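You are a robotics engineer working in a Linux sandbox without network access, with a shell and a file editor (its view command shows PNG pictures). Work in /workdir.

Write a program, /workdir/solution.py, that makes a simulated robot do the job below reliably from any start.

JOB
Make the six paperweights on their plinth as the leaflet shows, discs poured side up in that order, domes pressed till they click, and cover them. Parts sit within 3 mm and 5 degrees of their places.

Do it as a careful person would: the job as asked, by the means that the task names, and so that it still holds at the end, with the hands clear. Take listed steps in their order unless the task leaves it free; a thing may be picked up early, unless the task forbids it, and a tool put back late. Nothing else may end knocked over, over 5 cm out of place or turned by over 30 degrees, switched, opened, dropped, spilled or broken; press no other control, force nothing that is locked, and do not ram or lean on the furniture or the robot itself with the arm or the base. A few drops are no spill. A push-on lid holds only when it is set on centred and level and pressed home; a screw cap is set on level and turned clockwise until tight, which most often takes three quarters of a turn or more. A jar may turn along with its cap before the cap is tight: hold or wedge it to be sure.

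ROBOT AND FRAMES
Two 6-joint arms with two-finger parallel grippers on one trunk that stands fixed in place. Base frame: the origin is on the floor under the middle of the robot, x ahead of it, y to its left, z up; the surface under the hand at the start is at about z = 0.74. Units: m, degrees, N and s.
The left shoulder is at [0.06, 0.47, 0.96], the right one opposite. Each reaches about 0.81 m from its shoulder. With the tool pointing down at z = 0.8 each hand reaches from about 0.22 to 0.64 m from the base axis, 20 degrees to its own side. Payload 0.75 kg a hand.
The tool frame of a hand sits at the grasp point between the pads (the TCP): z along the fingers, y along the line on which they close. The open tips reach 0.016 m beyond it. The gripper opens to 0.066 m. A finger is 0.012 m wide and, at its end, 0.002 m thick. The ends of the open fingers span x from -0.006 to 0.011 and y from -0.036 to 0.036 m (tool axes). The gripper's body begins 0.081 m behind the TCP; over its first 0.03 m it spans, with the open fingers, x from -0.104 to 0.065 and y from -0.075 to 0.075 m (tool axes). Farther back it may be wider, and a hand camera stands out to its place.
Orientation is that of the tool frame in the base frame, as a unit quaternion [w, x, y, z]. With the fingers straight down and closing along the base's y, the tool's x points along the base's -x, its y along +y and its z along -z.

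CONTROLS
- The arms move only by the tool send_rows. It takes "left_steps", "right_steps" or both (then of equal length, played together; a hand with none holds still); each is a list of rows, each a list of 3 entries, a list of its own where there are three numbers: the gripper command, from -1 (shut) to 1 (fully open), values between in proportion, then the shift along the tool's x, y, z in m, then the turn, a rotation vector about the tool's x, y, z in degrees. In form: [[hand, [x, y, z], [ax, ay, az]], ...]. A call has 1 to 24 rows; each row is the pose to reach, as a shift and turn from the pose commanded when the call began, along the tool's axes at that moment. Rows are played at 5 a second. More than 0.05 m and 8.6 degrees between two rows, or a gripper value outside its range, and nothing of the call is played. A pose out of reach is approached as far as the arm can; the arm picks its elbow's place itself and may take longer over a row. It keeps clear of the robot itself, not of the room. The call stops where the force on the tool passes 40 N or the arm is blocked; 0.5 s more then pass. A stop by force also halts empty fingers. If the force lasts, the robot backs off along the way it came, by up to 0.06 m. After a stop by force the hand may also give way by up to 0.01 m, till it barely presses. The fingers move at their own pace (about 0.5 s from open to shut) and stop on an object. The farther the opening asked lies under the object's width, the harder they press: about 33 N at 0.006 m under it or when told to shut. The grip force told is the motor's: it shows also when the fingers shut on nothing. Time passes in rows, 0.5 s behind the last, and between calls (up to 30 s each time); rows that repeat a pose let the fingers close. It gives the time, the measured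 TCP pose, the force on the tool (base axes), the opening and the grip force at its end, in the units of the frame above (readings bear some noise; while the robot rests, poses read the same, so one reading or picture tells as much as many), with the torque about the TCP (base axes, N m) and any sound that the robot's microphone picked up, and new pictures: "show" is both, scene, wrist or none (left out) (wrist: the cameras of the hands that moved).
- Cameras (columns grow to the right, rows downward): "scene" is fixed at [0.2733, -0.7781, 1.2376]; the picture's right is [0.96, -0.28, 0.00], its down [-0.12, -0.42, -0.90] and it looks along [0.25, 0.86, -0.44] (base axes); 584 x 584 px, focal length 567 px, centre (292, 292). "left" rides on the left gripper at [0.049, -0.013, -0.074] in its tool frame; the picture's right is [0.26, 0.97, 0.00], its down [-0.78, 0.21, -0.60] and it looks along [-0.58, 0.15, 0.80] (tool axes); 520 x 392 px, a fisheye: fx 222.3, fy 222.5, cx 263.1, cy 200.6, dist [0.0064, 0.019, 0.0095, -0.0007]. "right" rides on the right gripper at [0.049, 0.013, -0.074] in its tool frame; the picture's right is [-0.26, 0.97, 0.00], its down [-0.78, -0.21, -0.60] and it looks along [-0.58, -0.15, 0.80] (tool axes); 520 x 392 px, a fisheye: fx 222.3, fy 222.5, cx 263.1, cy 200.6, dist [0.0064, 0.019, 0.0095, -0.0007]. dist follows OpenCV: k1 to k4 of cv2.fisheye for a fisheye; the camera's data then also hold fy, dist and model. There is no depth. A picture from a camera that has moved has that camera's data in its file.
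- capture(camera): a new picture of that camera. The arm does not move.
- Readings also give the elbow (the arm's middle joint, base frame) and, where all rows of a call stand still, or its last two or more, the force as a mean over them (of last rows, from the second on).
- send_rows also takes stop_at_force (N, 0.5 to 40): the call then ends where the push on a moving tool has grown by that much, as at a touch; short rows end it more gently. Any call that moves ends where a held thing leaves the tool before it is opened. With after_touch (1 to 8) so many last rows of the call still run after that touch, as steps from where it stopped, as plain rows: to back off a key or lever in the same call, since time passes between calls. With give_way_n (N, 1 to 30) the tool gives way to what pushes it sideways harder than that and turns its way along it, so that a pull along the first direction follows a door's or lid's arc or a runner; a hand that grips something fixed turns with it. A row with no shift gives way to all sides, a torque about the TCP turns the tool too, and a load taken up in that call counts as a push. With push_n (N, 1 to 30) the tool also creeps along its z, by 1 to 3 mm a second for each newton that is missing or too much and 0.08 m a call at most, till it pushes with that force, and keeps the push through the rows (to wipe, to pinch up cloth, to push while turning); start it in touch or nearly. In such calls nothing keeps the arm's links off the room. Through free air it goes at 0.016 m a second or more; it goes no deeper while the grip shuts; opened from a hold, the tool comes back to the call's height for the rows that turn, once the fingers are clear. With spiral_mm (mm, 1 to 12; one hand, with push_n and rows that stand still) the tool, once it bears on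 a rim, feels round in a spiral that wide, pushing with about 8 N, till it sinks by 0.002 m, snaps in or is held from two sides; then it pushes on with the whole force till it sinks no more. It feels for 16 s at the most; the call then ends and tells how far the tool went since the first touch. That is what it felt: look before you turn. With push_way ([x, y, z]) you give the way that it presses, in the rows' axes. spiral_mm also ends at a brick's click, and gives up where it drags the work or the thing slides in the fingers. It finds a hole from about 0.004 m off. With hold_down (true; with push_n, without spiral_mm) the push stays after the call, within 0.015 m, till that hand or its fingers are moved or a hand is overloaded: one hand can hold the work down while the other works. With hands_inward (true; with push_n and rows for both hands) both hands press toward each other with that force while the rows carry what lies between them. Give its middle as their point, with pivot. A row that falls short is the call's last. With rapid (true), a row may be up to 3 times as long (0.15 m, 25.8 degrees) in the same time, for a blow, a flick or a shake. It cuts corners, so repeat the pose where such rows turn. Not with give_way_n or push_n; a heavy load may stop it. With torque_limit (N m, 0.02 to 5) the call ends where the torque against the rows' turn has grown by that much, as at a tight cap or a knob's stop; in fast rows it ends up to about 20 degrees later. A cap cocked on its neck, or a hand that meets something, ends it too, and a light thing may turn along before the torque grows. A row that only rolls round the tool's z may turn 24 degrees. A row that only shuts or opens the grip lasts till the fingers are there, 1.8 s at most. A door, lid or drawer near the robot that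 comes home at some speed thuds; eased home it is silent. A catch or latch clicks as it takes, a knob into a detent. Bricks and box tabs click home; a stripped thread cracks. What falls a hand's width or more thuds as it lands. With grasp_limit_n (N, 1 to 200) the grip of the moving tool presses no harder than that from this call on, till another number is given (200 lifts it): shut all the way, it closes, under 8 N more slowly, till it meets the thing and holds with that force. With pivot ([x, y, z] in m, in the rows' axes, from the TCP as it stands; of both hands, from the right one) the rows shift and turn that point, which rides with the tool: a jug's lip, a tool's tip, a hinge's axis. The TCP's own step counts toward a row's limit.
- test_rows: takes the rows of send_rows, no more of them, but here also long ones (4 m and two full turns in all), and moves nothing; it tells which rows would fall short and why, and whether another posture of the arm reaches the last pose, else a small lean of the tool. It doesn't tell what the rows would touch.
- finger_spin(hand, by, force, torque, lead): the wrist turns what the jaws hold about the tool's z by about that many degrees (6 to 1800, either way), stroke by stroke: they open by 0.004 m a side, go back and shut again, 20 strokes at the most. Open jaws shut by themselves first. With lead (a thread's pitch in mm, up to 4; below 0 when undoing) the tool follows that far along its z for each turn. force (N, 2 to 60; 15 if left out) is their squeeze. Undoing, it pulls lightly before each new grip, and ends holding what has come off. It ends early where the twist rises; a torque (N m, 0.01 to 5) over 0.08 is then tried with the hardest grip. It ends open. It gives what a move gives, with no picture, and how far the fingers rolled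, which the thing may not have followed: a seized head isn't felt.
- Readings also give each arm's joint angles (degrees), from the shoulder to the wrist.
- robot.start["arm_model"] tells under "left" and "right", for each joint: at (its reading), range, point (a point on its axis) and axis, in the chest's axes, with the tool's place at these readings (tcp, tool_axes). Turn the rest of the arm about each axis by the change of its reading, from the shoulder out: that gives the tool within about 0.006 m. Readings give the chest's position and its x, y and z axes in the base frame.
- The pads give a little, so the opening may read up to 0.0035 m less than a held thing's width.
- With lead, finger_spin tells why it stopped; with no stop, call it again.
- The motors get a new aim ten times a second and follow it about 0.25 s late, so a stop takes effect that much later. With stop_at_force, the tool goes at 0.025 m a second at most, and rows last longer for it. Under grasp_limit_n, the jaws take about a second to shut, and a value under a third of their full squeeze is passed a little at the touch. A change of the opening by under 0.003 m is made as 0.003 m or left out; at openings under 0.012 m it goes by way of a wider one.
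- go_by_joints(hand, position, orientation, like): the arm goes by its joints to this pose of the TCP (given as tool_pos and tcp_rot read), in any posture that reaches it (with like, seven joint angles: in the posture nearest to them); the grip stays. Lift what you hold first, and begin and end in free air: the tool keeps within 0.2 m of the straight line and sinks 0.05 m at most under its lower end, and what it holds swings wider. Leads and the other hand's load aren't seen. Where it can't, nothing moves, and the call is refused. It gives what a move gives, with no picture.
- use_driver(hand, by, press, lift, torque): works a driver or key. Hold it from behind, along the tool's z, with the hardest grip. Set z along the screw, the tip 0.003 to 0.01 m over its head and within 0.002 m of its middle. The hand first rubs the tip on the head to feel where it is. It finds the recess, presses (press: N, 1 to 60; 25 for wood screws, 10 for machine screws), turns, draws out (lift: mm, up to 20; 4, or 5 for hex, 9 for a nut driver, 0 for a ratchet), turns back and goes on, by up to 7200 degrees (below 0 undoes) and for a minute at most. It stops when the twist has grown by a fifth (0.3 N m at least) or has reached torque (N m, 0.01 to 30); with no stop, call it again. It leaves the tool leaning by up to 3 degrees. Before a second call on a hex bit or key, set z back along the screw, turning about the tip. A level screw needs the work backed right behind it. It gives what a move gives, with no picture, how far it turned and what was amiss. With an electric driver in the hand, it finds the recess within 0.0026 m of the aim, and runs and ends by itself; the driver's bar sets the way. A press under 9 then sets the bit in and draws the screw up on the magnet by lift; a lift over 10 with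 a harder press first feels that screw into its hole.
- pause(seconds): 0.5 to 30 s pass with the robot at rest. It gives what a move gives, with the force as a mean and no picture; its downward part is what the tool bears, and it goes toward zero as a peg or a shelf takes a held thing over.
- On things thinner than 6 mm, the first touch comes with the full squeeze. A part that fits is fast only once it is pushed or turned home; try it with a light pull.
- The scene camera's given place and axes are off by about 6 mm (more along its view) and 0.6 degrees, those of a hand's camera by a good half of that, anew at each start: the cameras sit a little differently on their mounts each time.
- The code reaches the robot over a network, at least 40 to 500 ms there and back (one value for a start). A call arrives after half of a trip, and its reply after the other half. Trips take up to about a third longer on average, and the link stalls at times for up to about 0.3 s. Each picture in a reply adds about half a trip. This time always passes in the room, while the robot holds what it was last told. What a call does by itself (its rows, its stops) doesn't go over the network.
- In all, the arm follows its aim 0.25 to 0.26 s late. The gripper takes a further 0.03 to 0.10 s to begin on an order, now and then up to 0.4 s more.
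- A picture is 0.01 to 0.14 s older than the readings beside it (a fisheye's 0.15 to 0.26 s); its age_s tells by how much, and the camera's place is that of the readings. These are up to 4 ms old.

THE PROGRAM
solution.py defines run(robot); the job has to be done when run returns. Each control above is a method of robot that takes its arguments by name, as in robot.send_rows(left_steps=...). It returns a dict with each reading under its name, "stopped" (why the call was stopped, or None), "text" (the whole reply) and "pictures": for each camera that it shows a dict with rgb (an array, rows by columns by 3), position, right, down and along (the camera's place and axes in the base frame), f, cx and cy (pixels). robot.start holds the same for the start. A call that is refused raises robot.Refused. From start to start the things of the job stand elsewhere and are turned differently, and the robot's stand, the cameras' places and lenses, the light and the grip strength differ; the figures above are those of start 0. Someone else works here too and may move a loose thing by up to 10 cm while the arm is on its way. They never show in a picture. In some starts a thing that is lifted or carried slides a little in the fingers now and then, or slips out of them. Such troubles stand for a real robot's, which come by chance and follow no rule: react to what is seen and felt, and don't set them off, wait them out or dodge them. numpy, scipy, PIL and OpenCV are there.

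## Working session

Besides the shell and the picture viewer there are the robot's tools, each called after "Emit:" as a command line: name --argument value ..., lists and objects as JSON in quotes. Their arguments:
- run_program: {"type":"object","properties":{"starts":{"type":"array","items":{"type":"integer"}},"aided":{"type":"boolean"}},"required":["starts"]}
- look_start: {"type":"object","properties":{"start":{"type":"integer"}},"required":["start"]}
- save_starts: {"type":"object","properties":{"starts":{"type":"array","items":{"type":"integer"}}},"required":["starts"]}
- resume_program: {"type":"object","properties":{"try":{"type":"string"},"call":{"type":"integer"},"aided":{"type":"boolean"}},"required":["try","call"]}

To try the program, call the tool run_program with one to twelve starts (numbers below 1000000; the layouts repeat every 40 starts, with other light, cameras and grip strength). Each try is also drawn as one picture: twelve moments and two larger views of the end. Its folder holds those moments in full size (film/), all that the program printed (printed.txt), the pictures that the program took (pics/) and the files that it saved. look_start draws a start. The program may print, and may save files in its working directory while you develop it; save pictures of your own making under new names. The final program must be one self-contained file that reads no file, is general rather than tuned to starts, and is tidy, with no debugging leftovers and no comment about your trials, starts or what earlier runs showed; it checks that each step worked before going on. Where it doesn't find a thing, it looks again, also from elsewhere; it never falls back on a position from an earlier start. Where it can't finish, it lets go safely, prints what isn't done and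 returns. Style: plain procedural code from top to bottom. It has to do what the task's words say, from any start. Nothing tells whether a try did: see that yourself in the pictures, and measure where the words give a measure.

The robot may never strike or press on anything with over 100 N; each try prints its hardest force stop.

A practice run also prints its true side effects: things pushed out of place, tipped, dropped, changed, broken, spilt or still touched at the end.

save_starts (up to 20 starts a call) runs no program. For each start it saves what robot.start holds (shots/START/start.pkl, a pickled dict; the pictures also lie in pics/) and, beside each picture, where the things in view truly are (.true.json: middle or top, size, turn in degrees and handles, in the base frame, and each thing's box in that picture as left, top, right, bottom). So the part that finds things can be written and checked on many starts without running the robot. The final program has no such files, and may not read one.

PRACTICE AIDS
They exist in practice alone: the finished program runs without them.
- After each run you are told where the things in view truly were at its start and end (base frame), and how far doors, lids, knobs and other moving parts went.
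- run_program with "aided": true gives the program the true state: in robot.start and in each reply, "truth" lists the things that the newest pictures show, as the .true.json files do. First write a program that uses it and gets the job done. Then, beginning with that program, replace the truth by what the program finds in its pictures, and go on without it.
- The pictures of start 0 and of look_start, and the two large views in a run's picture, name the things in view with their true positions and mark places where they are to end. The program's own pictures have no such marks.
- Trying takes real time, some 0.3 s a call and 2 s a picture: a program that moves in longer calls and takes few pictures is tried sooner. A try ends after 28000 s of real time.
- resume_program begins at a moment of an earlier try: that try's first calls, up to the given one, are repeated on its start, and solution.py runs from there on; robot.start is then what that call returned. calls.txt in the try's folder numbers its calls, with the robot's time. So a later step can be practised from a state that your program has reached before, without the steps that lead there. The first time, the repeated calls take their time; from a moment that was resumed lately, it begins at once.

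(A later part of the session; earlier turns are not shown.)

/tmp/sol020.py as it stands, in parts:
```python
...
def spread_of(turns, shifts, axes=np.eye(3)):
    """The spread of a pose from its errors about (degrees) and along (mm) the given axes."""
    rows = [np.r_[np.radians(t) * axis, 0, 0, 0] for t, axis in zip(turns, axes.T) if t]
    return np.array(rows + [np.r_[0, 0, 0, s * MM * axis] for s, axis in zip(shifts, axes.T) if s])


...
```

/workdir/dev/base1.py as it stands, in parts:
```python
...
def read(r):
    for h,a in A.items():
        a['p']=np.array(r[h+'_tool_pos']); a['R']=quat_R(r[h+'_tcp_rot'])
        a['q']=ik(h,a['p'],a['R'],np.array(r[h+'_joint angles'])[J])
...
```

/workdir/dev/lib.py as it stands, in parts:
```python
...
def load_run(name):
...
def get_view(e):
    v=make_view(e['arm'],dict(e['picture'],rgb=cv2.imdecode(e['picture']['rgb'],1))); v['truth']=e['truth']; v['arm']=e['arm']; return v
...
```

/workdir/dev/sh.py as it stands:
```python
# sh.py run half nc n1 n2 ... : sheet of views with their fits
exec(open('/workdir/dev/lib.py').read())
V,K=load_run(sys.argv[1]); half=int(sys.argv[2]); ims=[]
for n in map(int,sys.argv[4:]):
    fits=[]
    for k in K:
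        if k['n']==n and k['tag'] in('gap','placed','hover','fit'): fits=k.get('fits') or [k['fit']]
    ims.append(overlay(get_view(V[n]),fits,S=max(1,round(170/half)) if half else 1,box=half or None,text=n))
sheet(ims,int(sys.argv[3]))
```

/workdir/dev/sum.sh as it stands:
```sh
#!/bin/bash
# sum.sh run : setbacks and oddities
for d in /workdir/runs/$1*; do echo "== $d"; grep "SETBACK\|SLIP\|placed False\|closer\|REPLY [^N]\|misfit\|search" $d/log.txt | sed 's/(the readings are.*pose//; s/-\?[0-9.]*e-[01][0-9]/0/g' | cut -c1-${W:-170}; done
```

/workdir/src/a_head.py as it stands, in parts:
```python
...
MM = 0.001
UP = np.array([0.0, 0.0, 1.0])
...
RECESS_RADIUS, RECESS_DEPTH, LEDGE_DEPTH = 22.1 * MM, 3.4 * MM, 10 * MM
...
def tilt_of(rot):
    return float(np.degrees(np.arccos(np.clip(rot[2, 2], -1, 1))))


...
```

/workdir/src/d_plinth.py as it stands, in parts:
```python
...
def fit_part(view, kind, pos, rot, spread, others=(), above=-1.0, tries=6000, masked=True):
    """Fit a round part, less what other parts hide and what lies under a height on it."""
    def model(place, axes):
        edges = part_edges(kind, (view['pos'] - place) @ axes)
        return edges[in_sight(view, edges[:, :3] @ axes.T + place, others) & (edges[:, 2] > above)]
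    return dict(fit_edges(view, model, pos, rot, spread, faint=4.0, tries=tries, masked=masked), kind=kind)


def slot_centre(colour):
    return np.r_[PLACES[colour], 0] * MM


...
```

Emit:
run_program --starts '[3,9,10,11,12]'

```text
start 3: the program ran to its end; ended at 653 s after 266 calls; force stops 0; side effects: none; picture: runs/027_start3/film.png
truly, at the start (base frame, m): slate plinth middle [0.592, -0.038, 0.752], turned -76.0 degrees; metal setting middle [0.517, 0.219, 0.758], turned 16.0 degrees; teal poured disc middle [0.54, -0.357, 0.759], turned -90.0 degrees; metal setting middle [0.553, 0.152, 0.758], turned -90.0 degrees; orange poured disc middle [0.598, -0.357, 0.759], turned -90.0 degrees; metal setting middle [0.604, 0.218, 0.758], turned 24.0 degrees; purple poured disc middle [0.54, -0.233, 0.759], turned -90.0 degrees; metal setting middle [0.625, 0.152, 0.758], turned -90.0 degrees; yellow poured disc middle [0.598, -0.295, 0.759], turned -90.0 degrees; metal setting middle [0.697, 0.224, 0.758], turned -90.0 degrees; blue poured disc middle [0.598, -0.233, 0.759], turned -90.0 degrees; metal setting middle [0.697, 0.152, 0.758], turned -90.0 degrees; pink poured disc middle [0.54, -0.295, 0.759], turned -90.0 degrees; clear cover middle [0.723, -0.295, 0.784], turned -90.0 degrees; glass dome middle [0.52, 0.394, 0.758], turned -5.0 degrees; glass dome middle [0.519, 0.306, 0.76], turned -139.0 degrees
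truly, at the end (base frame, m): slate plinth middle [0.285, -0.008, 0.752], turned -87.0 degrees; metal setting middle [0.254, -0.076, 0.77], turned -23.0 degrees; teal poured disc middle [0.54, -0.357, 0.759], turned -90.0 degrees; metal setting middle [0.251, -0.01, 0.77], turned -119.0 degrees; orange poured disc middle [0.598, -0.357, 0.759], turned -90.0 degrees; metal setting middle [0.248, 0.056, 0.77], turned -17.0 degrees; purple poured disc middle [0.321, -0.07, 0.775], turned 3.0 degrees; metal setting middle [0.321, -0.071, 0.77], turned -121.0 degrees; yellow poured disc middle [0.248, 0.055, 0.775], turned -38.0 degrees; metal setting middle [0.319, -0.007, 0.77], turned -131.0 degrees; blue poured disc middle [0.251, -0.011, 0.775], turned -32.0 degrees; metal setting middle [0.314, 0.061, 0.77], turned -114.0 degrees; pink poured disc middle [0.254, -0.076, 0.775], turned -47.0 degrees; clear cover middle [0.723, -0.295, 0.784], turned -90.0 degrees; glass dome middle [0.52, 0.394, 0.758], turned -5.0 degrees; glass dome middle [0.519, 0.306, 0.76], turned -139.0 degrees
Stopped: the disc of the purple paperweight could not be placed. Not done: purple disc, orange disc, teal disc, pink dome, blue dome, yellow dome, purple dome, orange dome, teal dome, cover.

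start 9: the program ran to its end; ended at 755 s after 357 calls; force stops 0; side effects: none; picture: runs/027_start9/film.png
truly, at the start (base frame, m): slate plinth middle [0.526, 0.084, 0.752], turned 153.0 degrees; metal setting middle [0.43, 0.322, 0.758], turned 104.0 degrees; teal poured disc middle [0.439, -0.269, 0.759], turned -92.0 degrees; metal setting middle [0.419, 0.253, 0.758], turned 125.0 degrees; orange poured disc middle [0.497, -0.271, 0.759], turned -92.0 degrees; metal setting middle [0.525, 0.324, 0.758], turned -90.0 degrees; purple poured disc middle [0.444, -0.145, 0.759], turned -92.0 degrees; metal setting middle [0.525, 0.252, 0.758], turned -90.0 degrees; yellow poured disc middle [0.499, -0.209, 0.759], turned -92.0 degrees; metal setting middle [0.597, 0.324, 0.758], turned -90.0 degrees; blue poured disc middle [0.502, -0.147, 0.759], turned -92.0 degrees; metal setting middle [0.618, 0.244, 0.758], turned -55.0 degrees; pink poured disc middle [0.441, -0.207, 0.759], turned -92.0 degrees; clear cover middle [0.624, -0.215, 0.784], turned -92.0 degrees; glass dome middle [0.453, 0.468, 0.76], turned -90.0 degrees; glass dome middle [0.43, 0.402, 0.76], turned -65.0 degrees
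truly, at the end (base frame, m): slate plinth middle [0.327, 0.015, 0.752], turned 163.0 degrees; metal setting middle [0.318, -0.018, 0.77], turned 59.0 degrees; teal poured disc middle [0.273, 0.065, 0.775], turned -26.0 degrees; metal setting middle [0.381, -0.037, 0.77], turned 101.0 degrees; orange poured disc middle [0.337, 0.045, 0.775], turned -12.0 degrees; metal setting middle [0.272, 0.065, 0.77], turned -136.0 degrees; purple poured disc middle [0.401, 0.029, 0.775], turned -142.0 degrees; metal setting middle [0.255, 0.001, 0.77], turned -138.0 degrees; yellow poured disc middle [0.255, 0.001, 0.775], turned -54.0 degrees; metal setting middle [0.4, 0.028, 0.77], turned -136.0 degrees; blue poured disc middle [0.317, -0.019, 0.775], turned -83.0 degrees; metal setting middle [0.337, 0.045, 0.77], turned -85.0 degrees; pink poured disc middle [0.381, -0.038, 0.775], turned -67.0 degrees; clear cover middle [0.326, 0.014, 0.791], turned -17.0 degrees; glass dome middle [0.318, -0.018, 0.784], turned -152.0 degrees; glass dome middle [0.381, -0.037, 0.784], turned -113.0 degrees

start 10: the program ran to its end; ended at 795 s after 340 calls; force stops 0; side effects: none; picture: runs/027_start10/film.png
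truly, at the start (base frame, m): slate plinth middle [0.491, 0.001, 0.752], turned -19.0 degrees; metal setting middle [0.441, 0.278, 0.758], turned -30.0 degrees; teal poured disc middle [0.438, -0.329, 0.759], turned -92.0 degrees; metal setting middle [0.421, 0.202, 0.758], turned 41.0 degrees; orange poured disc middle [0.496, -0.331, 0.759], turned -92.0 degrees; metal setting middle [0.531, 0.261, 0.758], turned -2.0 degrees; purple poured disc middle [0.443, -0.205, 0.759], turned -92.0 degrees; metal setting middle [0.525, 0.202, 0.758], turned -90.0 degrees; yellow poured disc middle [0.498, -0.269, 0.759], turned -92.0 degrees; metal setting middle [0.597, 0.274, 0.758], turned -90.0 degrees; blue poured disc middle [0.501, -0.207, 0.759], turned -92.0 degrees; metal setting middle [0.605, 0.173, 0.758], turned 28.0 degrees; pink poured disc middle [0.44, -0.267, 0.759], turned -92.0 degrees; clear cover middle [0.623, -0.273, 0.784], turned -92.0 degrees; glass dome middle [0.453, 0.418, 0.76], turned -90.0 degrees; glass dome middle [0.453, 0.346, 0.76], turned -90.0 degrees
truly, at the end (base frame, m): slate plinth middle [0.336, -0.016, 0.752], turned -23.0 degrees; metal setting middle [0.384, -0.074, 0.77], turned -57.0 degrees; teal poured disc middle [0.288, 0.038, 0.775], turned -46.0 degrees; metal setting middle [0.323, -0.048, 0.77], turned 11.0 degrees; orange poured disc middle [0.349, 0.012, 0.775], turned -37.0 degrees; metal setting middle [0.262, -0.022, 0.77], turned -30.0 degrees; purple poured disc middle [0.409, -0.014, 0.775], turned -75.0 degrees; metal setting middle [0.409, -0.013, 0.77], turned -114.0 degrees; yellow poured disc middle [0.262, -0.022, 0.775], turned -56.0 degrees; metal setting middle [0.349, 0.013, 0.77], turned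 -128.0 degrees; blue poured disc middle [0.323, -0.048, 0.775], turned -62.0 degrees; metal setting middle [0.289, 0.038, 0.77], turned -10.0 degrees; pink poured disc middle [0.384, -0.075, 0.775], turned -66.0 degrees; clear cover middle [0.336, -0.015, 0.791], turned -23.0 degrees; glass dome middle [0.384, -0.074, 0.784], turned -141.0 degrees; glass dome middle [0.323, -0.048, 0.784], turned -137.0 degrees

start 11: the program ran to its end; ended at 840 s after 409 calls; force stops 0; side effects: none; picture: runs/027_start11/film.png
truly, at the start (base frame, m): slate plinth middle [0.468, -0.035, 0.752], turned -63.0 degrees; metal setting middle [0.455, 0.221, 0.758], turned -87.0 degrees; teal poured disc middle [0.435, -0.36, 0.759], turned -93.0 degrees; metal setting middle [0.459, 0.15, 0.758], turned -87.0 degrees; orange poured disc middle [0.493, -0.364, 0.759], turned -93.0 degrees; metal setting middle [0.527, 0.225, 0.758], turned -87.0 degrees; purple poured disc middle [0.443, -0.237, 0.759], turned -93.0 degrees; metal setting middle [0.531, 0.153, 0.758], turned -87.0 degrees; yellow poured disc middle [0.497, -0.302, 0.759], turned -93.0 degrees; metal setting middle [0.599, 0.229, 0.758], turned -87.0 degrees; blue poured disc middle [0.501, -0.24, 0.759], turned -93.0 degrees; metal setting middle [0.635, 0.127, 0.758], turned 22.0 degrees; pink poured disc middle [0.439, -0.298, 0.759], turned -93.0 degrees; clear cover middle [0.622, -0.309, 0.784], turned -93.0 degrees; glass dome middle [0.447, 0.365, 0.76], turned -87.0 degrees; glass dome middle [0.451, 0.293, 0.76], turned -87.0 degrees
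truly, at the end (base frame, m): slate plinth middle [0.335, -0.013, 0.752], turned -64.0 degrees; metal setting middle [0.333, -0.086, 0.77], turned -118.0 degrees; teal poured disc middle [0.334, 0.056, 0.765], turned -34.0 degrees; metal setting middle [0.304, -0.028, 0.77], turned -112.0 degrees; orange poured disc middle [0.363, 0.003, 0.775], turned -51.0 degrees; metal setting middle [0.277, 0.033, 0.77], turned -123.0 degrees; purple poured disc middle [0.394, -0.055, 0.777], turned 16.0 degrees; metal setting middle [0.394, -0.054, 0.772], turned -97.0 degrees; yellow poured disc middle [0.277, 0.034, 0.775], turned -136.0 degrees; metal setting middle [0.363, 0.002, 0.77], turned -116.0 degrees; blue poured disc middle [0.304, -0.027, 0.775], turned -53.0 degrees; metal setting middle [0.396, 0.323, 0.754], turned -111.0 degrees; pink poured disc middle [0.333, -0.087, 0.775], turned -63.0 degrees; clear cover middle [0.622, -0.309, 0.784], turned -93.0 degrees; glass dome middle [0.447, 0.365, 0.76], turned -87.0 degrees; glass dome middle [0.451, 0.293, 0.76], turned -87.0 degrees
Stopped: the disc of the teal paperweight could not be placed. Not done: teal disc, pink dome, blue dome, yellow dome, purple dome, orange dome, teal dome, cover.

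start 12: the program ran to its end; ended at 867 s after 361 calls; force stops 0; side effects: none; picture: runs/027_start12/film.png
truly, at the start (base frame, m): slate plinth middle [0.485, 0.099, 0.752], turned 177.0 degrees; metal setting middle [0.472, 0.318, 0.758], turned -164.0 degrees; teal poured disc middle [0.505, -0.279, 0.759], turned -85.0 degrees; metal setting middle [0.503, 0.252, 0.758], turned -90.0 degrees; orange poured disc middle [0.563, -0.274, 0.759], turned -85.0 degrees; metal setting middle [0.575, 0.324, 0.758], turned -90.0 degrees; purple poured disc middle [0.494, -0.155, 0.759], turned -85.0 degrees; metal setting middle [0.575, 0.252, 0.758], turned -90.0 degrees; yellow poured disc middle [0.557, -0.212, 0.759], turned -85.0 degrees; metal setting middle [0.647, 0.324, 0.758], turned -90.0 degrees; blue poured disc middle [0.552, -0.15, 0.759], turned -85.0 degrees; metal setting middle [0.671, 0.209, 0.756], turned 108.0 degrees; pink poured disc middle [0.5, -0.217, 0.759], turned -85.0 degrees; clear cover middle [0.666, -0.267, 0.784], turned 90.0 degrees; glass dome middle [0.503, 0.468, 0.76], turned -90.0 degrees; glass dome middle [0.503, 0.396, 0.76], turned -90.0 degrees
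truly, at the end (base frame, m): slate plinth middle [0.311, 0.003, 0.752], turned -177.0 degrees; teal poured disc middle [0.379, -0.026, 0.775], turned -55.0 degrees; metal setting middle [0.311, 0.035, 0.77], turned -121.0 degrees; orange poured disc middle [0.312, -0.031, 0.775], turned 41.0 degrees; metal setting middle [0.249, -0.034, 0.77], turned -145.0 degrees; purple poured disc middle [0.248, -0.035, 0.775], turned -50.0 degrees; metal setting middle [0.376, 0.038, 0.77], turned -121.0 degrees; yellow poured disc middle [0.376, 0.038, 0.775], turned -53.0 degrees; metal setting middle [0.379, -0.027, 0.77], turned -137.0 degrees; blue poured disc middle [0.31, 0.035, 0.775], turned -52.0 degrees; metal setting middle [0.312, -0.031, 0.77], turned 94.0 degrees; clear cover middle [0.311, 0.002, 0.791], turned -177.0 degrees; glass dome middle [0.245, 0.031, 0.784], turned -156.0 degrees; glass dome middle [0.311, 0.035, 0.784], turned -139.0 degrees; glass dome middle [0.249, -0.034, 0.784], turned -156.0 degrees; glass dome middle [0.376, 0.038, 0.784], turned 161.0 degrees
```

```bash
cd /workdir; dev/sum.sh 027 | grep -v search
```

```text
== /workdir/runs/027_start10
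c165 v69 closer orange [492.6 -310.2 757.1] 0.379 0.175
c166 v70 closer orange [403.3 -103.0 738.9] 0.432 0.294
c333 v122    misfit [0.56 -0.19 3.97] [0.46 0.24 0.14] -0.967 [3.86 4.93 3.01 4.09]
c337 v123    misfit [0.17 -1.00 -0.88] [0.28 -0.18 0.25] -0.351 [-1.52 -0.88 -0.88 -0.24]
== /workdir/runs/027_start11
c87 v35 closer setting [603.3 237.1 749.5] 0.483 0.581
c159 v64 placed False disc yellow None (0.28 44 [0.16 0.39 -0.08] 0) (0.439 44 [3.67 -0.47 5.22] 10.8)
c160 v65 placed False disc yellow None (0.34 44 [0.46 0.91 0.13] 0) (0.349 44 [1.45 0.13 2.58] 2.7)
c171 v69 SETBACK the disc was not gripped
c204 v83 placed False disc purple purple (0.611 44 [-0.71 1.85 0.24] 0) (0.855 44 [-1.34 0.74 3.21] 6.1)
c235 v97 placed False disc teal teal (0.323 44 [0.79 -1.19 -0.13] 0) (0.43 44 [0.31 -2.85 2.76] 8.3)
c236 v98 placed False disc teal teal (0.352 44 [-0.60 -0.98 -0.18] 0) (0.381 44 [-0.36 -4.15 3.41] 2.9)
c246 v101 SETBACK the disc needs another grip
c268 v108 placed False disc teal teal (0.324 44 [0.27 -0.77 -0.11] 0) (0.396 44 [1.72 -1.29 1.43] 4.5)
c269 v109 placed False disc teal teal (0.336 44 [-0.02 -1.10 -0.15] 0) (0.389 44 [1.81 -2.44 2.75] 1.5)
c288 v114 placed False disc teal teal (0.36 44 [0.30 -0.75 -0.15] 0) (0.395 44 [1.61 -1.79 2.35] 3.2)
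c289 v115 placed False disc teal teal (0.347 44 [1.39 -0.78 -0.20] 0) (0.408 44 [2.71 -2.07 1.63] 2.6)
c309 v122 placed False disc teal teal (0.349 44 [0.22 -0.70 -0.28] 0) (0.409 44 [0.67 -1.53 1.34] 7.3)
c310 v123 placed False disc teal teal (0.323 44 [0.81 -0.87 -0.23] 0) (0.414 44 [2.36 -2.95 3.52] 6.2)
c326 v128 placed False disc teal teal (0.321 44 [-0.15 -1.21 -0.18] 0) (0.418 44 [0.05 -3.08 2.70] 7.4)
c327 v129 placed False disc teal teal (0.335 44 [0.61 -0.81 -0.16] 0) (0.375 44 [-0.10 -2.65 2.19] 4.0)
c344 v134 placed False disc teal teal (0.341 44 [0.82 -0.86 -0.19] 0) (0.371 44 [1.81 -2.47 1.99] 3.9)
c345 v135 placed False disc teal teal (0.314 44 [0.57 -0.60 -0.28] 0) (0.365 44 [1.91 -1.30 1.07] 3.8)
c362 v140 placed False disc teal teal (0.331 44 [0.52 -1.11 -0.20] 0) (0.371 44 [2.45 -2.31 2.19] 0.836)
c363 v141 placed False disc teal teal (0.327 44 [0.27 -1.01 -0.03] 0) (0.378 44 [1.47 -2.33 2.72] 1.6)
c386 v148 placed False disc teal teal (0.373 44 [0.42 -1.06 -0.13] 0) (0.397 44 [0.27 -2.40 2.47] 7.8)
c387 v149 placed False disc teal teal (0.349 44 [0.68 -0.81 -0.13] 0) (0.399 44 [1.95 -2.33 2.70] 2.4)
c405 v154 placed False disc teal teal (0.323 44 [0.54 -0.92 -0.18] 0) (0.364 44 [1.16 -1.45 0.90] 3.2)
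c406 v155 placed False disc teal teal (0.316 44 [0.29 -0.75 -0.14] 0) (0.44 44 [-0.55 -1.89 1.65] 9.6)
== /workdir/runs/027_start12
c94 v37 SETBACK the setting needs another grip
c114 v45 closer setting [646.8 328.9 749.4] 0.547 1.6
c353 v121    misfit [0.70 1.18 3.44] [-0.20 -0.53 0.39] 0.198 [2.75 2.28 4.60 4.13]
c357 v122    misfit [-0.68 0.65 -1.75] [0.15 -0.10 -0.32] -0.142 [-2.09 -1.75 -1.76 -1.41]
== /workdir/runs/027_start3
c134 v48 SETBACK the setting needs another grip
c204 v76 placed False disc purple purple (0.438 44 [-0.68 -1.19 -0.13] 0) (0.842 44 [-2.43 -2.24 0.65] 2.1)
c205 v77 placed False disc purple purple (0.448 44 [-0.66 -1.27 -0.09] 0) (0.839 44 [-2.52 -2.14 0.79] 1.3)
c211 v78 SETBACK the disc was not gripped
c219 v80 SETBACK the disc was not gripped
c226 v83 SETBACK the disc was not gripped
c231 v85 SETBACK the disc was not gripped
c237 v87 SETBACK the disc was not gripped
c239 v89 closer purple [320.6 -66.9 768.8] 0.717 0.0822
c246 v91 SETBACK the disc was not gripped
c251 v93 SETBACK the disc was not gripped
c253 v95 closer purple [317.8 -71.1 787.5] 0.802 0.41
c259 v96 SETBACK the disc was not gripped
c264 v98 SETBACK the disc was not gripped
== /workdir/runs/027_start9
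c58 v20 closer setting [427.1 316.5 749.8] 0.547 1.5
c87 v31 closer setting [593.2 317.2 750.0] 0.523 1.7
c112 v42 closer setting [521.8 317.8 749.9] 0.545 1.7
c350 v116    misfit [-0.39 1.07 4.14] [0.33 -0.59 -0.02] -0.0535 [2.75 3.50 4.79 5.55]
c354 v117    misfit [-0.15 0.45 -1.16] [0.22 -0.08 0.21] -0.467 [-1.55 -1.05 -1.26 -0.76]
```

```bash
cd /workdir; awk '{c=substr($1,2)+0; if (c>=108 && c<=136) print}' runs/027_start11/log.txt | grep -v "miss\|  plinth" | cut -c1-250; python3 dev/sh.py 027_start11 0 3 48 49 50 51 52 53 64 83 97
```

```text
c108 v42 shut [-0.88 0.79 -0.45] 40.7 plan [8.79 -0.77 22.9]
c109 v43    held 0.444 184 [8.36 0.44 21.5] tilt [0.59 -8.07 -0.17]
c109 v43 gap setting teal [-2.44 1.82 27.2]
c110 v43 start -10.0 (0.361 14.0) [-3.18 0.57 10.4]
c112 v44    held 0.432 184 [8.62 0.46 20.7] tilt [0.34 -7.89 -0.01]
c112 v44 gap setting teal [1.20 0.34 3.23]
c112 v44 stroke 3 along 1.2 off 1.2 depth 3.1 tilt 7.9
c115 v45 placed True setting teal setting (0.536 170 [1.09 0.51 -0.07] 1.21e-06) (0.54 169 [0.71 0.65 0.23] 1.3)
c116 v45 ===== disc pink
c117 v46 survey pink ((yellow [481.7 -287.9 756.1] 0.833) (blue [485.7 -225.5 756.6] 0.798) (purple [645.7 -122.0 749.8] 0.592) (orange [477.8 -350.8 754.2] 0.74) (yellow [648.5 -307.4 747.9] 0.512) (yellow [526.2 -203.4 752.5] 0.29) (yellow [513.0 -
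c118 v47 survey pink ((yellow [628.7 -286.8 754.7] 0.756) (pink [654.1 -118.5 748.1] 0.585) (yellow [650.3 -377.5 757.2] 0.358) (teal [782.6 -482.8 751.9] 0.594) (teal [683.3 -484.6 752.4] 0.492) (yellow [563.2 -464.1 754.1] 0.44) (yellow [658.3 -284
c119 v48 survey pink ((yellow [487.7 -285.3 756.3] 0.831) (blue [492.4 -219.9 753.2] 0.763) (orange [483.3 -348.1 756.5] 0.748) (teal [709.8 -498.8 754.2] 0.57) (yellow [525.8 -590.9 755.7] 0.329) (yellow [532.0 -206.6 753.2] 0.312) (yellow [558.7 -4
c120 v49 survey pink ((teal [422.4 -351.2 753.1] 0.81) (yellow [484.3 -292.2 754.1] 0.806) (blue [489.6 -229.0 752.1] 0.779) (purple [430.5 -225.2 753.2] 0.764) (pink [425.6 -288.3 754.6] 0.723) (orange [479.3 -354.7 755.5] 0.773) (yellow [512.4 -297
c121 v50 hover pink 0.694 50 [0.51 0.62 3.27] [426.1 -287.7 757.9] tilt 0.0614 (-4.97e-18 -0)
c124 v50 shut [1.50 -0.46 0.92] 28.1 plan [1.31 0.49 19.1]
c125 v51    held 0.683 50 [1.09 -0.28 19.4] tilt [-0.01 10.3 0.03]
c125 v51 gap disc pink [2.42 2.54 28.3]
c127 v51 start 10.0 (-0.047 9.1) [4.90 0.61 17.1]
c129 v52    held 0.701 50 [0.95 -0.34 19.7] tilt [-0.11 8.59 0.07]
c129 v52 gap disc pink [-0.77 -0.22 5.79]
c129 v52 stroke 3 along 0.767 off 0.797 depth 4.5 tilt 8.6
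c132 v53 placed True disc pink pink (0.849 44 [0.52 -1.10 -0.05] 1.21e-06) (0.865 44 [0.69 -1.64 0.69] 1.5)
c132 v53 ===== disc blue
c133 v54 survey blue ((yellow [481.5 -287.8 757.0] 0.805) (blue [485.7 -225.7 756.4] 0.797) (pink [645.1 -122.3 750.8] 0.569) (orange [478.0 -351.0 755.1] 0.737) (yellow [648.4 -306.8 745.7] 0.475) (purple [427.6 -221.4 757.3] 0.723) (yellow [518.8 -
c134 v55 hover blue 0.775 50 [0.85 -1.89 1.38] [486.6 -227.6 757.7] tilt 0.149 (-1.01e-16 -0)
```

View /workdir/v/a.png

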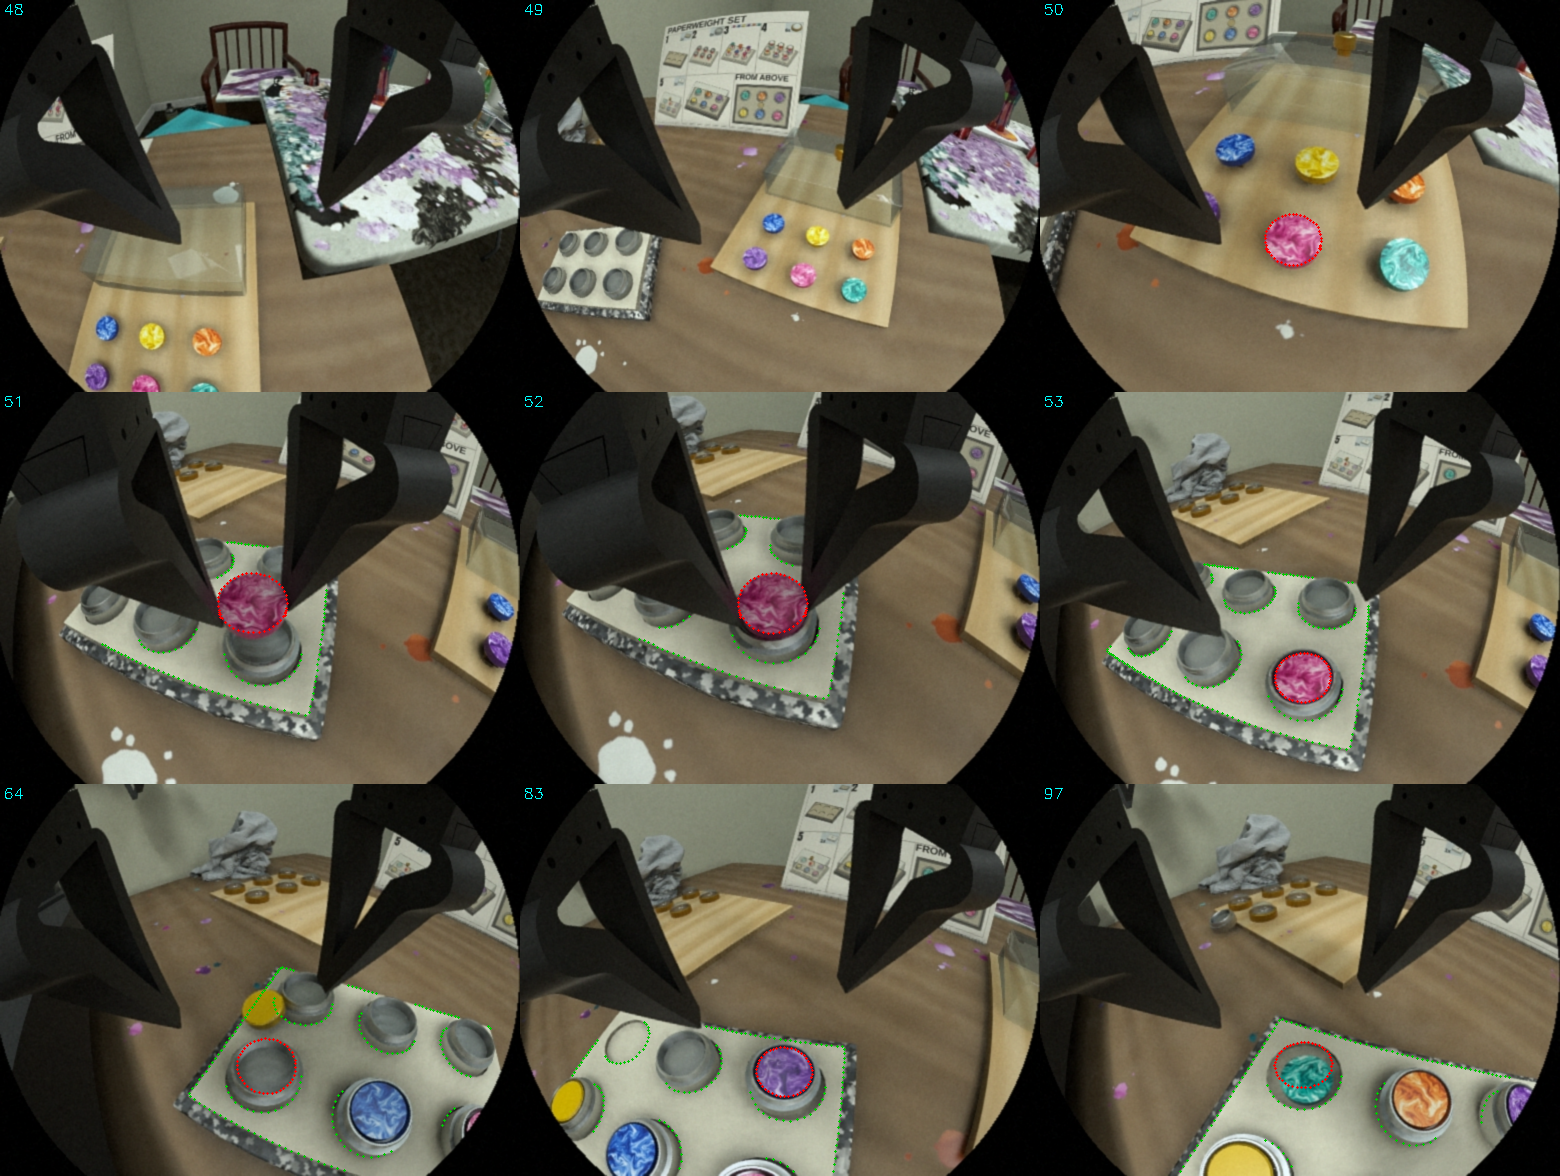

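```bash
cd /workdir; awk '{c=substr($1,2)+0; if (c>=149 && c<=186) print}' runs/027_start11/log.txt | grep -v "  plinth" | cut -c1-170; python3 dev/sh.py 027_start11 85 4 62 63 64 66 67 68 69 70 71 72 73 74
```

```text
c149 v60    miss [-0.06 0.10 0.02 0.08 0.25 0.05] [-1.36 -0.37 -0.99]
c150 v60    miss [0.04 -0.04 0.07 -0.01 0.18 0.01] [-0.98 0.22 -0.01]
c151 v60 shut [1.11 0.14 0.85] 28.1 plan [1.75 -0.14 19.2]
c152 v60    miss [0.31 -0.09 0.07 -0.22 -0.05 0.35] [0.08 2.43 0.58]
c152 v61    held 0.654 50 [1.07 -0.32 19.3] tilt [-0.46 9.68 0.05]
c152 v61 gap disc yellow [5.39 0.73 31.0]
c153 v61    miss [0.02 -0.17 0.13 -0.25 0.01 0.33] [-0.33 -0.46 0.96]
c153 v61 start 10.0 (-0.13 10.0) [2.64 -0.57 16.9]
c154 v61    miss [-0.14 -0.27 0.08 0.51 0.06 -0.71] [0.08 -0.07 2.11]
c155 v61    miss [0.10 -0.21 -0.08 0.10 -0.65 0.02] [3.35 1.34 2.94]
c155 v62    held 0.747 50 [0.98 -0.38 19.5] tilt [0.13 10.5 0.08]
c155 v62 gap disc yellow [0.55 1.37 6.44]
c155 v62 stroke 3 along -0.541 off 1.5 depth 4.3 tilt 10.5
c156 v62    miss [0.10 -0.31 -0.02 0.11 -0.54 0.26] [2.91 1.29 3.42]
c156 v63    held 0.793 50 [1.08 -0.31 19.2] tilt [0.16 9.34 0.09]
c156 v63 gap disc yellow [-2.15 1.36 6.77]
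c156 v63 stroke 5.5 along 2.2 off 2.5 depth 3.7 tilt 9.3
c158 v63    miss [-0.19 -0.09 0.26 -0.22 -0.38 0.05] [0.02 -2.39 -0.25]
c159 v63    miss [-0.19 -0.02 0.01 0.24 0.38 -0.26] [-1.33 -1.30 -0.26]
c159 v64 placed False disc yellow None (0.28 44 [0.16 0.39 -0.08] 0) (0.439 44 [3.67 -0.47 5.22] 10.8)
c160 v64    miss [-0.10 0.01 -0.38 0.20 0.15 -0.23] [1.56 -0.46 1.93]
c160 v65 placed False disc yellow None (0.34 44 [0.46 0.91 0.13] 0) (0.349 44 [1.45 0.13 2.58] 2.7)
c160 v65 ===== disc yellow
c161 v65    miss [-0.08 0.08 -0.14 0.02 0.08 -0.32] [0.22 -0.67 0.01]
c161 v66 survey yellow ((yellow [281.1 76.9 764.8] 0.721) (pink [311.1 -80.2 772.4] 0.701) (blue [280.8 -18.4 773.4] 0.581) (yellow [418.7 274.5 753.0] 0.563) (yellow [40
c162 v66    miss [-0.07 -0.27 1.08 -0.04 -0.38 0.13] [-2.88 -0.84 -2.91]
c162 v67 hover yellow 0.728 50 [1.39 0.48 0.66] [282.5 77.3 765.4] tilt 16.5 (-14.9 3.9)
c163 v67    miss [-0.14 -0.14 -0.20 0.39 -0.04 -0.47] [1.26 -0.25 2.24]
c163 v68 hover yellow 0.716 50 [1.85 -0.03 -1.65] [284.4 77.3 763.8] tilt 13.9 (-14.2 11.0)
c164 v68    miss [-0.04 -0.33 0.88 0.23 -0.43 -0.19] [-1.76 0.31 -1.54]
c164 v69 hover yellow 0.717 50 [-0.50 -0.37 0.83] [283.9 76.9 764.6] tilt 15.5 (-14.6 4.1)
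c165 v69    miss [-0.03 -0.13 0.29 0.13 -0.27 -0.22] [-0.08 0.18 -0.22]
c166 v69    miss [0.24 -0.15 -0.80 -0.17 0.92 0.80] [1.18 1.76 5.79]
c167 v69    miss [0.26 -0.63 0.20 -0.21 -0.05 0.30] [1.30 2.23 5.73]
c168 v69    miss [0.21 -0.55 0.00 -0.03 0.14 -0.12] [1.25 2.16 5.76]
c169 v69    miss [0.21 -0.45 -0.18 0.00 0.25 -0.01] [1.41 2.19 5.65]
c170 v69    miss [0.23 -0.53 -0.00 -0.07 0.07 0.08] [1.47 2.25 5.66]
c171 v69 shut [-0.71 -1.55 3.67] 0 plan [3.68 1.58 16.3]
c171 v69 SETBACK the disc was not gripped
c171 v69 ===== disc yellow
c172 v69    miss [-0.30 -0.60 0.71 -0.30 -0.29 0.13] [-1.26 -4.12 2.28]
c172 v70 survey yellow ((yellow [306.6 163.3 740.5] 0.838) (yellow [422.6 287.6 754.6] 0.648) (blue [281.8 -17.8 772.7] 0.542) (yellow [494.6 295.4 751.2] 0.576) (yellow 
c173 v70    miss [0.05 0.39 0.46 -0.13 -0.70 0.26] [-1.23 0.43 -6.51]
c173 v71 hover yellow 0.716 50 [0.54 2.99 -3.08] [307.1 166.3 737.4] tilt 0.362 (-4.72e-17 30.0)
c174 v71    miss [-0.06 0.32 0.11 0.15 -0.57 -0.19] [0.05 -0.28 -3.57]
c175 v71    miss [-0.02 0.37 -0.63 -0.02 0.43 0.05] [0.45 -0.43 -0.91]
c176 v71 shut [-0.85 3.24 1.66] 28.1 plan [8.62 -3.30 18.8]
c177 v71    miss [0.13 0.41 -0.13 -0.03 -0.27 -0.03] [0.68 1.24 -2.83]
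c177 v72    held 0.517 50 [7.30 -0.19 19.2] tilt [-0.43 -9.47 0.17]
c177 v72 gap disc yellow [-1.07 3.32 27.4]
c178 v72    miss [-0.28 0.48 0.14 0.25 -0.09 -0.29] [-1.98 -2.23 -5.36]
c179 v72    miss [-0.11 -0.07 -0.06 0.07 -0.21 0.19] [1.26 -0.92 1.36]
c179 v72 start -10.0 (-0.369 20.3) [-1.58 -0.91 17.3]
c180 v72    miss [0.08 -0.10 0.02 -0.08 -0.38 0.09] [1.39 0.69 1.39]
c181 v72    miss [0.03 -0.31 0.11 -0.52 0.35 0.48] [-0.85 -0.66 1.95]
c181 v73    held 0.557 50 [7.31 -0.22 19.3] tilt [0.19 -8.66 -0.13]
c181 v73 gap disc yellow [1.65 -0.17 5.53]
c181 v73 stroke 3 along 1.6 off 1.7 depth 4.7 tilt 8.7
c183 v73    miss [0.04 0.02 -0.18 0.01 0.03 -0.20] [0.97 0.36 0.81]
c184 v73    miss [-0.01 0.08 -0.03 -0.12 0.12 0.08] [-0.41 -0.44 -0.77]
c184 v74 placed True disc yellow yellow (0.818 44 [0.02 0.37 -0.34] 0) (0.829 44 [-0.10 0.77 -0.93] 1.2)
c184 v74 ===== disc purple
c185 v74    miss [-0.35 0.35 -0.38 0.09 0.21 -0.08] [0.78 -2.88 -1.12]
c185 v75 survey purple ((purple [647.3 -121.3 748.7] 0.578) (orange [478.1 -350.4 755.9] 0.757) (yellow [648.8 -307.0 746.7] 0.502) (yellow [487.9 -222.6 751.1] 0.395) (y
c186 v75    miss [-0.31 0.31 -0.36 0.41 0.17 -0.35] [0.51 -1.78 -1.23]
c186 v76 survey purple ((yellow [629.3 -286.2 753.4] 0.748) (pink [654.6 -118.6 748.8] 0.583) (teal [783.1 -482.0 752.5] 0.61) (teal [684.0 -485.0 751.9] 0.528) (yellow [
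```

View /workdir/v/a.png

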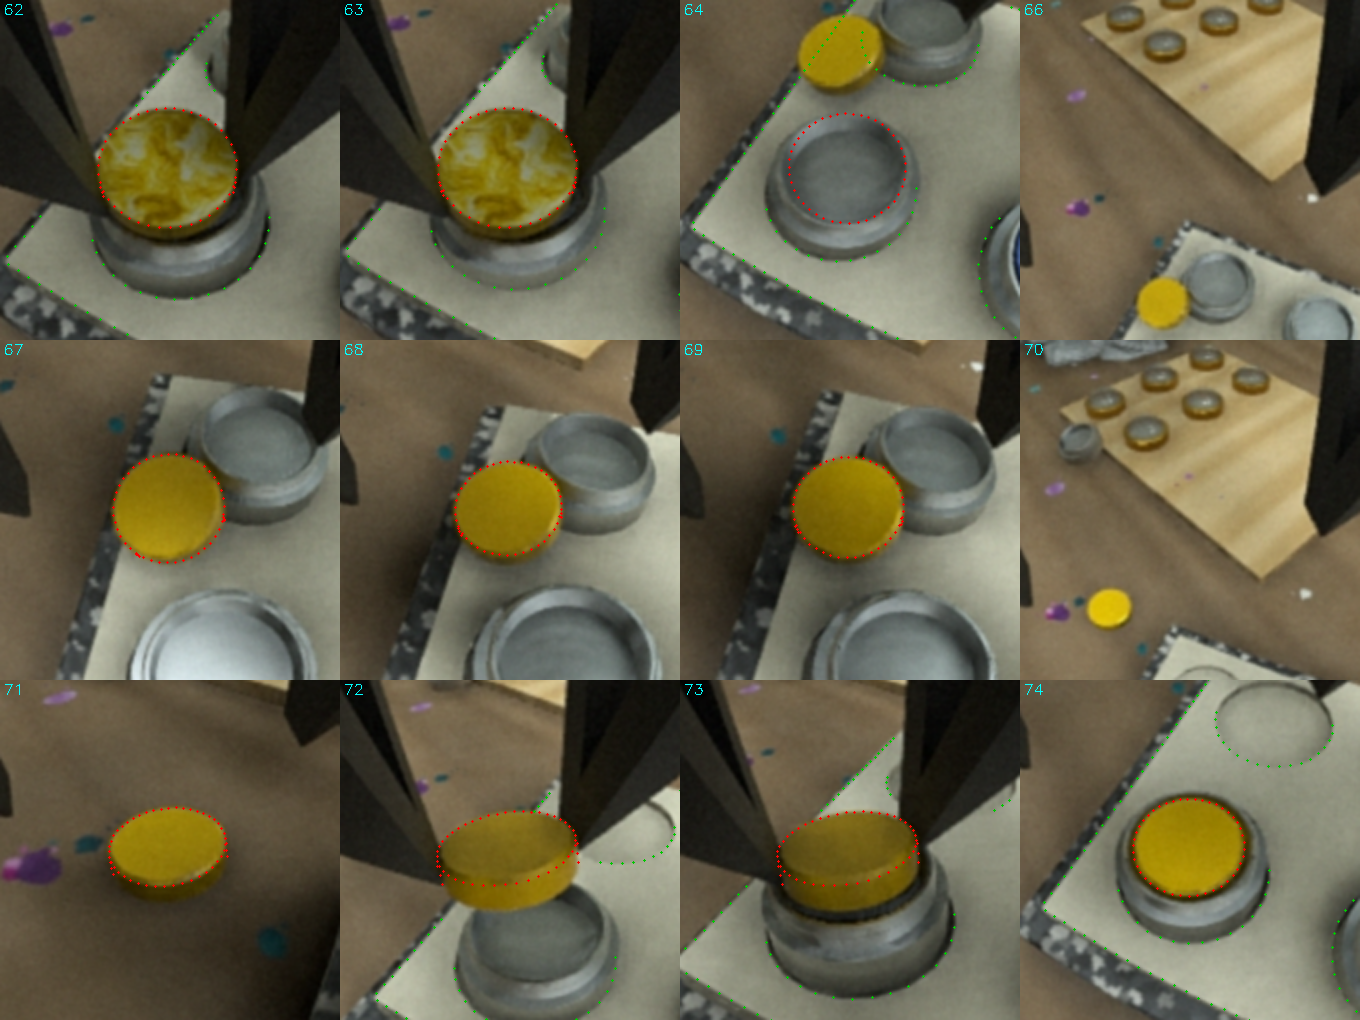

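```bash
cd /workdir
cat > dev/t14.py <<'E'
exec(open('/workdir/dev/lib.py').read())
import re
note=lambda *a:None
rows=[]
for d in sorted(x for p in sys.argv[1:] for x in glob.glob('/workdir/runs/'+p+'*')):
    name=os.path.basename(d); V,K=load_run(name); L=open(d+'/log.txt').read().split('\n')
    G={k['n']:k for k in K if k['tag']=='gap'}; out=[]
    for i,l in enumerate(L):
        m=re.match(r'c(\d+) v(\d+) stroke (\S+) along (\S+) off (\S+) depth (\S+) tilt (\S+)',l)
        if m and ' gap disc ' in L[i-1]:
            n=int(m[2]); col=L[i-1].split()[4]; v=get_view(V[n]); disc,pl=G[n]['fits']
            foot=pl['pos']+pl['rot']@slot_centre(col)-RECESS_DEPTH*UP
            f=fit_part(v,'setting',foot,pl['rot'],spread_of([5,5,0],[1.5,1.5,1]),[],RECESS_DEPTH,tries=12000)
            tl=tilt_of(pl['rot'].T@f['rot']); z=float(L[i-1].split()[-1][:-1]); hz=(v['tool_rot'].T@(disc['pos']-v['tool_pos']))[2]/MM
            rows.append((float(m[3]),float(m[4]),z,hz,float(m[7]),tl,f['quality'],(f['pos']-foot)[2]/MM))
            out.append('%s s%s a%.1f z%.1f h%.1f T%.0f/%.1f'%(col[:2],m[3],float(m[4]),z,hz,tl,rows[-1][-1]))
    print(name,' | '.join(out))
r=np.array(rows); print(np.percentile(r,[5,25,50,75,95],axis=0)); print(np.polyfit(r[:,3],r[:,2],1))
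E
python3 dev/t14.py 021 023 027
```

```text
021_start0 pi s3 a0.1 z6.2 h19.9 T1/-0.3 | bl s3 a3.3 z7.1 h19.0 T1/-0.0 | bl s3 a1.5 z6.7 h19.1 T1/-0.4 | ye s3 a1.8 z4.7 h21.3 T3/0.1 | pu s3 a-0.1 z5.6 h19.7 T1/-0.8 | pu s5.5 a0.9 z4.7 h19.7 T1/-0.7 | or s3 a1.5 z6.2 h19.4 T3/-0.1 | te s3 a1.0 z5.6 h19.6 T1/-0.4
021_start1 pi s3 a1.2 z4.2 h21.0 T3/-0.2 | bl s3 a-0.0 z5.8 h19.8 T2/-0.7 | bl s5.5 a2.0 z5.9 h19.9 T1/-0.4 | ye s3 a-0.8 z7.2 h18.8 T1/-0.1 | ye s5.5 a0.9 z7.1 h19.0 T2/-0.6 | pu s3 a-1.4 z4.9 h20.7 T1/-0.7 | pu s5.5 a1.8 z5.4 h20.5 T2/-0.0 | or s3 a0.9 z6.9 h18.9 T3/-0.1 | te s3 a-1.4 z7.7 h18.0 T3/-0.4 | te s5.5 a2.0 z7.8 h17.9 T1/-0.2 | te s8 a3.8 z7.7 h17.9 T1/-0.9 | te s3 a0.9 z7.4 h18.2 T3/-0.8
021_start13 pi s3 a0.7 z5.8 h20.3 T1/-0.5 | bl s3 a1.2 z5.1 h20.9 T4/-0.3 | ye s3 a0.1 z4.5 h22.1 T2/-0.1 | pu s3 a2.3 z6.7 h19.5 T3/-0.3 | or s3 a1.7 z6.9 h19.4 T1/-0.6 | te s3 a0.4 z4.7 h21.5 T2/-0.3
021_start3 pi s3 a0.0 z6.2 h19.7 T2/-0.1 | bl s3 a-0.5 z7.6 h18.9 T2/-0.3 | bl s5.5 a1.1 z8.0 h18.7 T1/-0.1 | bl s8 a2.8 z7.7 h19.0 T2/-0.4 | bl s3 a0.2 z6.0 h20.7 T2/0.1 | ye s3 a0.3 z4.1 h22.1 T2/-0.1 | pu s3 a-2.1 z7.5 h18.3 T1/-0.3 | pu s5.5 a0.6 z7.7 h18.3 T2/-0.3 | pu s8 a2.4 z8.5 h18.0 T4/0.1 | pu s3 a-1.0 z7.7 h18.3 T2/0.3 | pu s5.5 a1.2 z7.5 h18.3 T2/0.2 | pu s8 a2.0 z8.0 h18.1 T3/0.0 | pu s3 a0.3 z8.2 h18.1 T3/0.1 | pu s5.5 a1.7 z7.9 h18.2 T2/0.1 | pu s8 a2.2 z8.0 h18.5 T3/0.0 | pu s3 a-0.6 z6.7 h19.4 T3/-0.9 | pu s5.5 a1.0 z6.5 h19.7 T4/-0.4 | or s3 a1.3 z7.2 h19.4 T2/0.0 | te s3 a1.8 z4.0 h23.3 T3/0.1
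021_start4 pi s3 a0.2 z7.0 h18.3 T1/-0.7 | bl s3 a2.0 z6.9 h19.5 T2/-0.4 | ye s3 a2.4 z5.6 h20.5 T2/-0.2 | pu s3 a1.7 z5.9 h20.2 T1/-0.6 | or s3 a1.5 z6.7 h19.6 T1/-0.1 | te s3 a0.9 z7.1 h19.1 T4/-0.0
023_start3 
023_start5 pi s3 a-0.7 z7.5 h19.2 T2/-0.7 | pi s5.5 a1.9 z7.5 h19.3 T2/-0.6 | bl s3 a1.6 z7.8 h18.9 T1/-0.4 | ye s3 a1.4 z6.1 h21.2 T2/-0.1 | pu s3 a0.1 z7.1 h18.5 T1/-0.3 | or s3 a0.6 z7.4 h19.1 T2/-0.4 | te s3 a-0.9 z6.2 h19.8 T4/-0.0 | te s5.5 a1.0 z6.8 h20.2 T3/-0.5
023_start6 pi s3 a-0.8 z4.3 h20.8 T1/-0.9 | pi s5.5 a1.5 z4.9 h20.6 T2/0.2 | bl s3 a0.5 z6.2 h19.9 T3/-0.3 | ye s3 a0.6 z7.6 h18.7 T1/-0.2 | pu s3 a-0.7 z6.2 h19.6 T2/-0.4 | pu s5.5 a1.8 z6.5 h19.5 T3/0.1 | or s3 a1.4 z7.0 h19.0 T2/-0.4 | te s3 a0.4 z7.1 h19.2 T0/-0.1
023_start8 pi s3 a0.3 z5.6 h20.1 T2/-0.3 | bl s3 a0.6 z6.4 h19.4 T2/-0.2 | ye s3 a2.0 z5.6 h20.8 T1/-0.7 | pu s3 a-0.1 z7.4 h18.5 T2/-0.3 | pu s5.5 a1.2 z7.4 h18.4 T1/-0.4 | or s3 a-1.2 z7.5 h18.8 T2/-0.6 | or s5.5 a1.0 z7.7 h18.7 T3/-0.2 | te s3 a1.5 z5.9 h20.0 T1/-0.5
027_start10 pi s3 a0.6 z6.1 h19.8 T0/-0.4 | bl s3 a-0.8 z6.0 h19.7 T1/-0.7 | bl s5.5 a0.9 z6.1 h19.9 T1/0.4 | ye s3 a1.1 z3.8 h22.5 T1/-0.2 | pu s3 a0.1 z6.1 h19.7 T1/-0.7 | or s3 a0.6 z4.5 h21.4 T1/-0.7 | te s3 a0.6 z6.2 h20.0 T3/-0.3
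027_start11 pi s3 a0.8 z5.8 h19.7 T1/-0.7 | bl s3 a1.8 z6.7 h19.2 T2/-0.2 | ye s3 a-0.5 z6.4 h19.5 T2/-0.0 | ye s5.5 a2.2 z6.8 h19.2 T1/-0.2 | ye s3 a1.6 z5.5 h19.3 T3/-0.3 | pu s3 a-0.5 z6.9 h18.3 T3/-0.7 | pu s5.5 a1.6 z7.1 h18.2 T1/-0.6 | or s3 a1.0 z7.6 h18.0 T1/-0.0 | te s3 a1.8 z5.2 h20.3 T9/-0.8 | te s3 a4.8 z3.6 h19.9 T0/-0.1 | te s3 a2.5 z2.4 h20.2 T1/0.0 | te s3 a3.0 z7.0 h20.8 T7/-0.8 | te s3 a4.6 z4.4 h22.8 T2/-0.4 | te s3 a1.8 z2.8 h23.6 T1/-0.3 | te s3 a3.1 z4.4 h22.1 T8/-1.1 | te s3 a2.7 z3.2 h21.7 T2/-0.1 | te s3 a2.7 z4.8 h20.2 T1/-0.1 | te s3 a5.6 z6.7 h22.4 T2/-0.2 | te s3 a1.4 z4.5 h22.8 T9/-0.8 | te s3 a2.5 z4.6 h22.8 T1/-0.1
027_start12 pi s3 a-0.1 z6.5 h19.5 T2/-0.4 | pi s5.5 a2.1 z6.4 h19.5 T2/-0.3 | bl s3 a0.2 z8.0 h18.4 T2/-0.4 | ye s3 a1.9 z4.6 h21.1 T3/0.2 | pu s3 a0.6 z6.0 h18.8 T1/-0.8 | or s3 a2.0 z5.9 h19.7 T2/-0.1 | te s3 a1.1 z6.8 h18.6 T1/-0.1
027_start3 pi s3 a1.9 z5.9 h20.1 T1/-0.5 | bl s3 a2.5 z5.5 h22.9 T2/0.2 | ye s3 a-1.0 z6.5 h19.6 T2/-0.2 | ye s5.5 a2.1 z6.6 h19.6 T4/0.5 | pu s3 a-0.7 z6.9 h18.7 T3/-0.3 | pu s5.5 a0.4 z7.0 h18.7 T3/-0.3
027_start9 pi s3 a1.4 z4.9 h20.9 T2/-1.0 | bl s3 a-2.5 z6.6 h19.7 T2/-0.6 | bl s5.5 a0.6 z6.4 h19.9 T2/-0.4 | ye s3 a-1.9 z7.7 h18.5 T2/-0.7 | ye s5.5 a0.9 z8.0 h18.1 T1/-0.3 | pu s3 a2.5 z5.9 h20.6 T2/-0.3 | or s3 a0.1 z7.1 h18.8 T0/0.1 | te s3 a-0.2 z6.1 h19.7 T2/-0.6 | te s5.5 a1.9 z6.2 h19.7 T1/-0.4
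[[ 3.   -1.    4.12 18.11  6.9   0.57  0.29 -0.82]
 [ 3.    0.19  5.62 18.78  8.07  1.12  0.49 -0.54]
 [ 3.    1.    6.45 19.57  8.7   1.73  0.54 -0.32]
 [ 3.    1.82  7.15 20.23  9.3   2.54  0.58 -0.11]
 [ 5.5   2.97  7.95 22.44 10.3   4.16  0.64  0.15]]
[-0.81 22.21]
```

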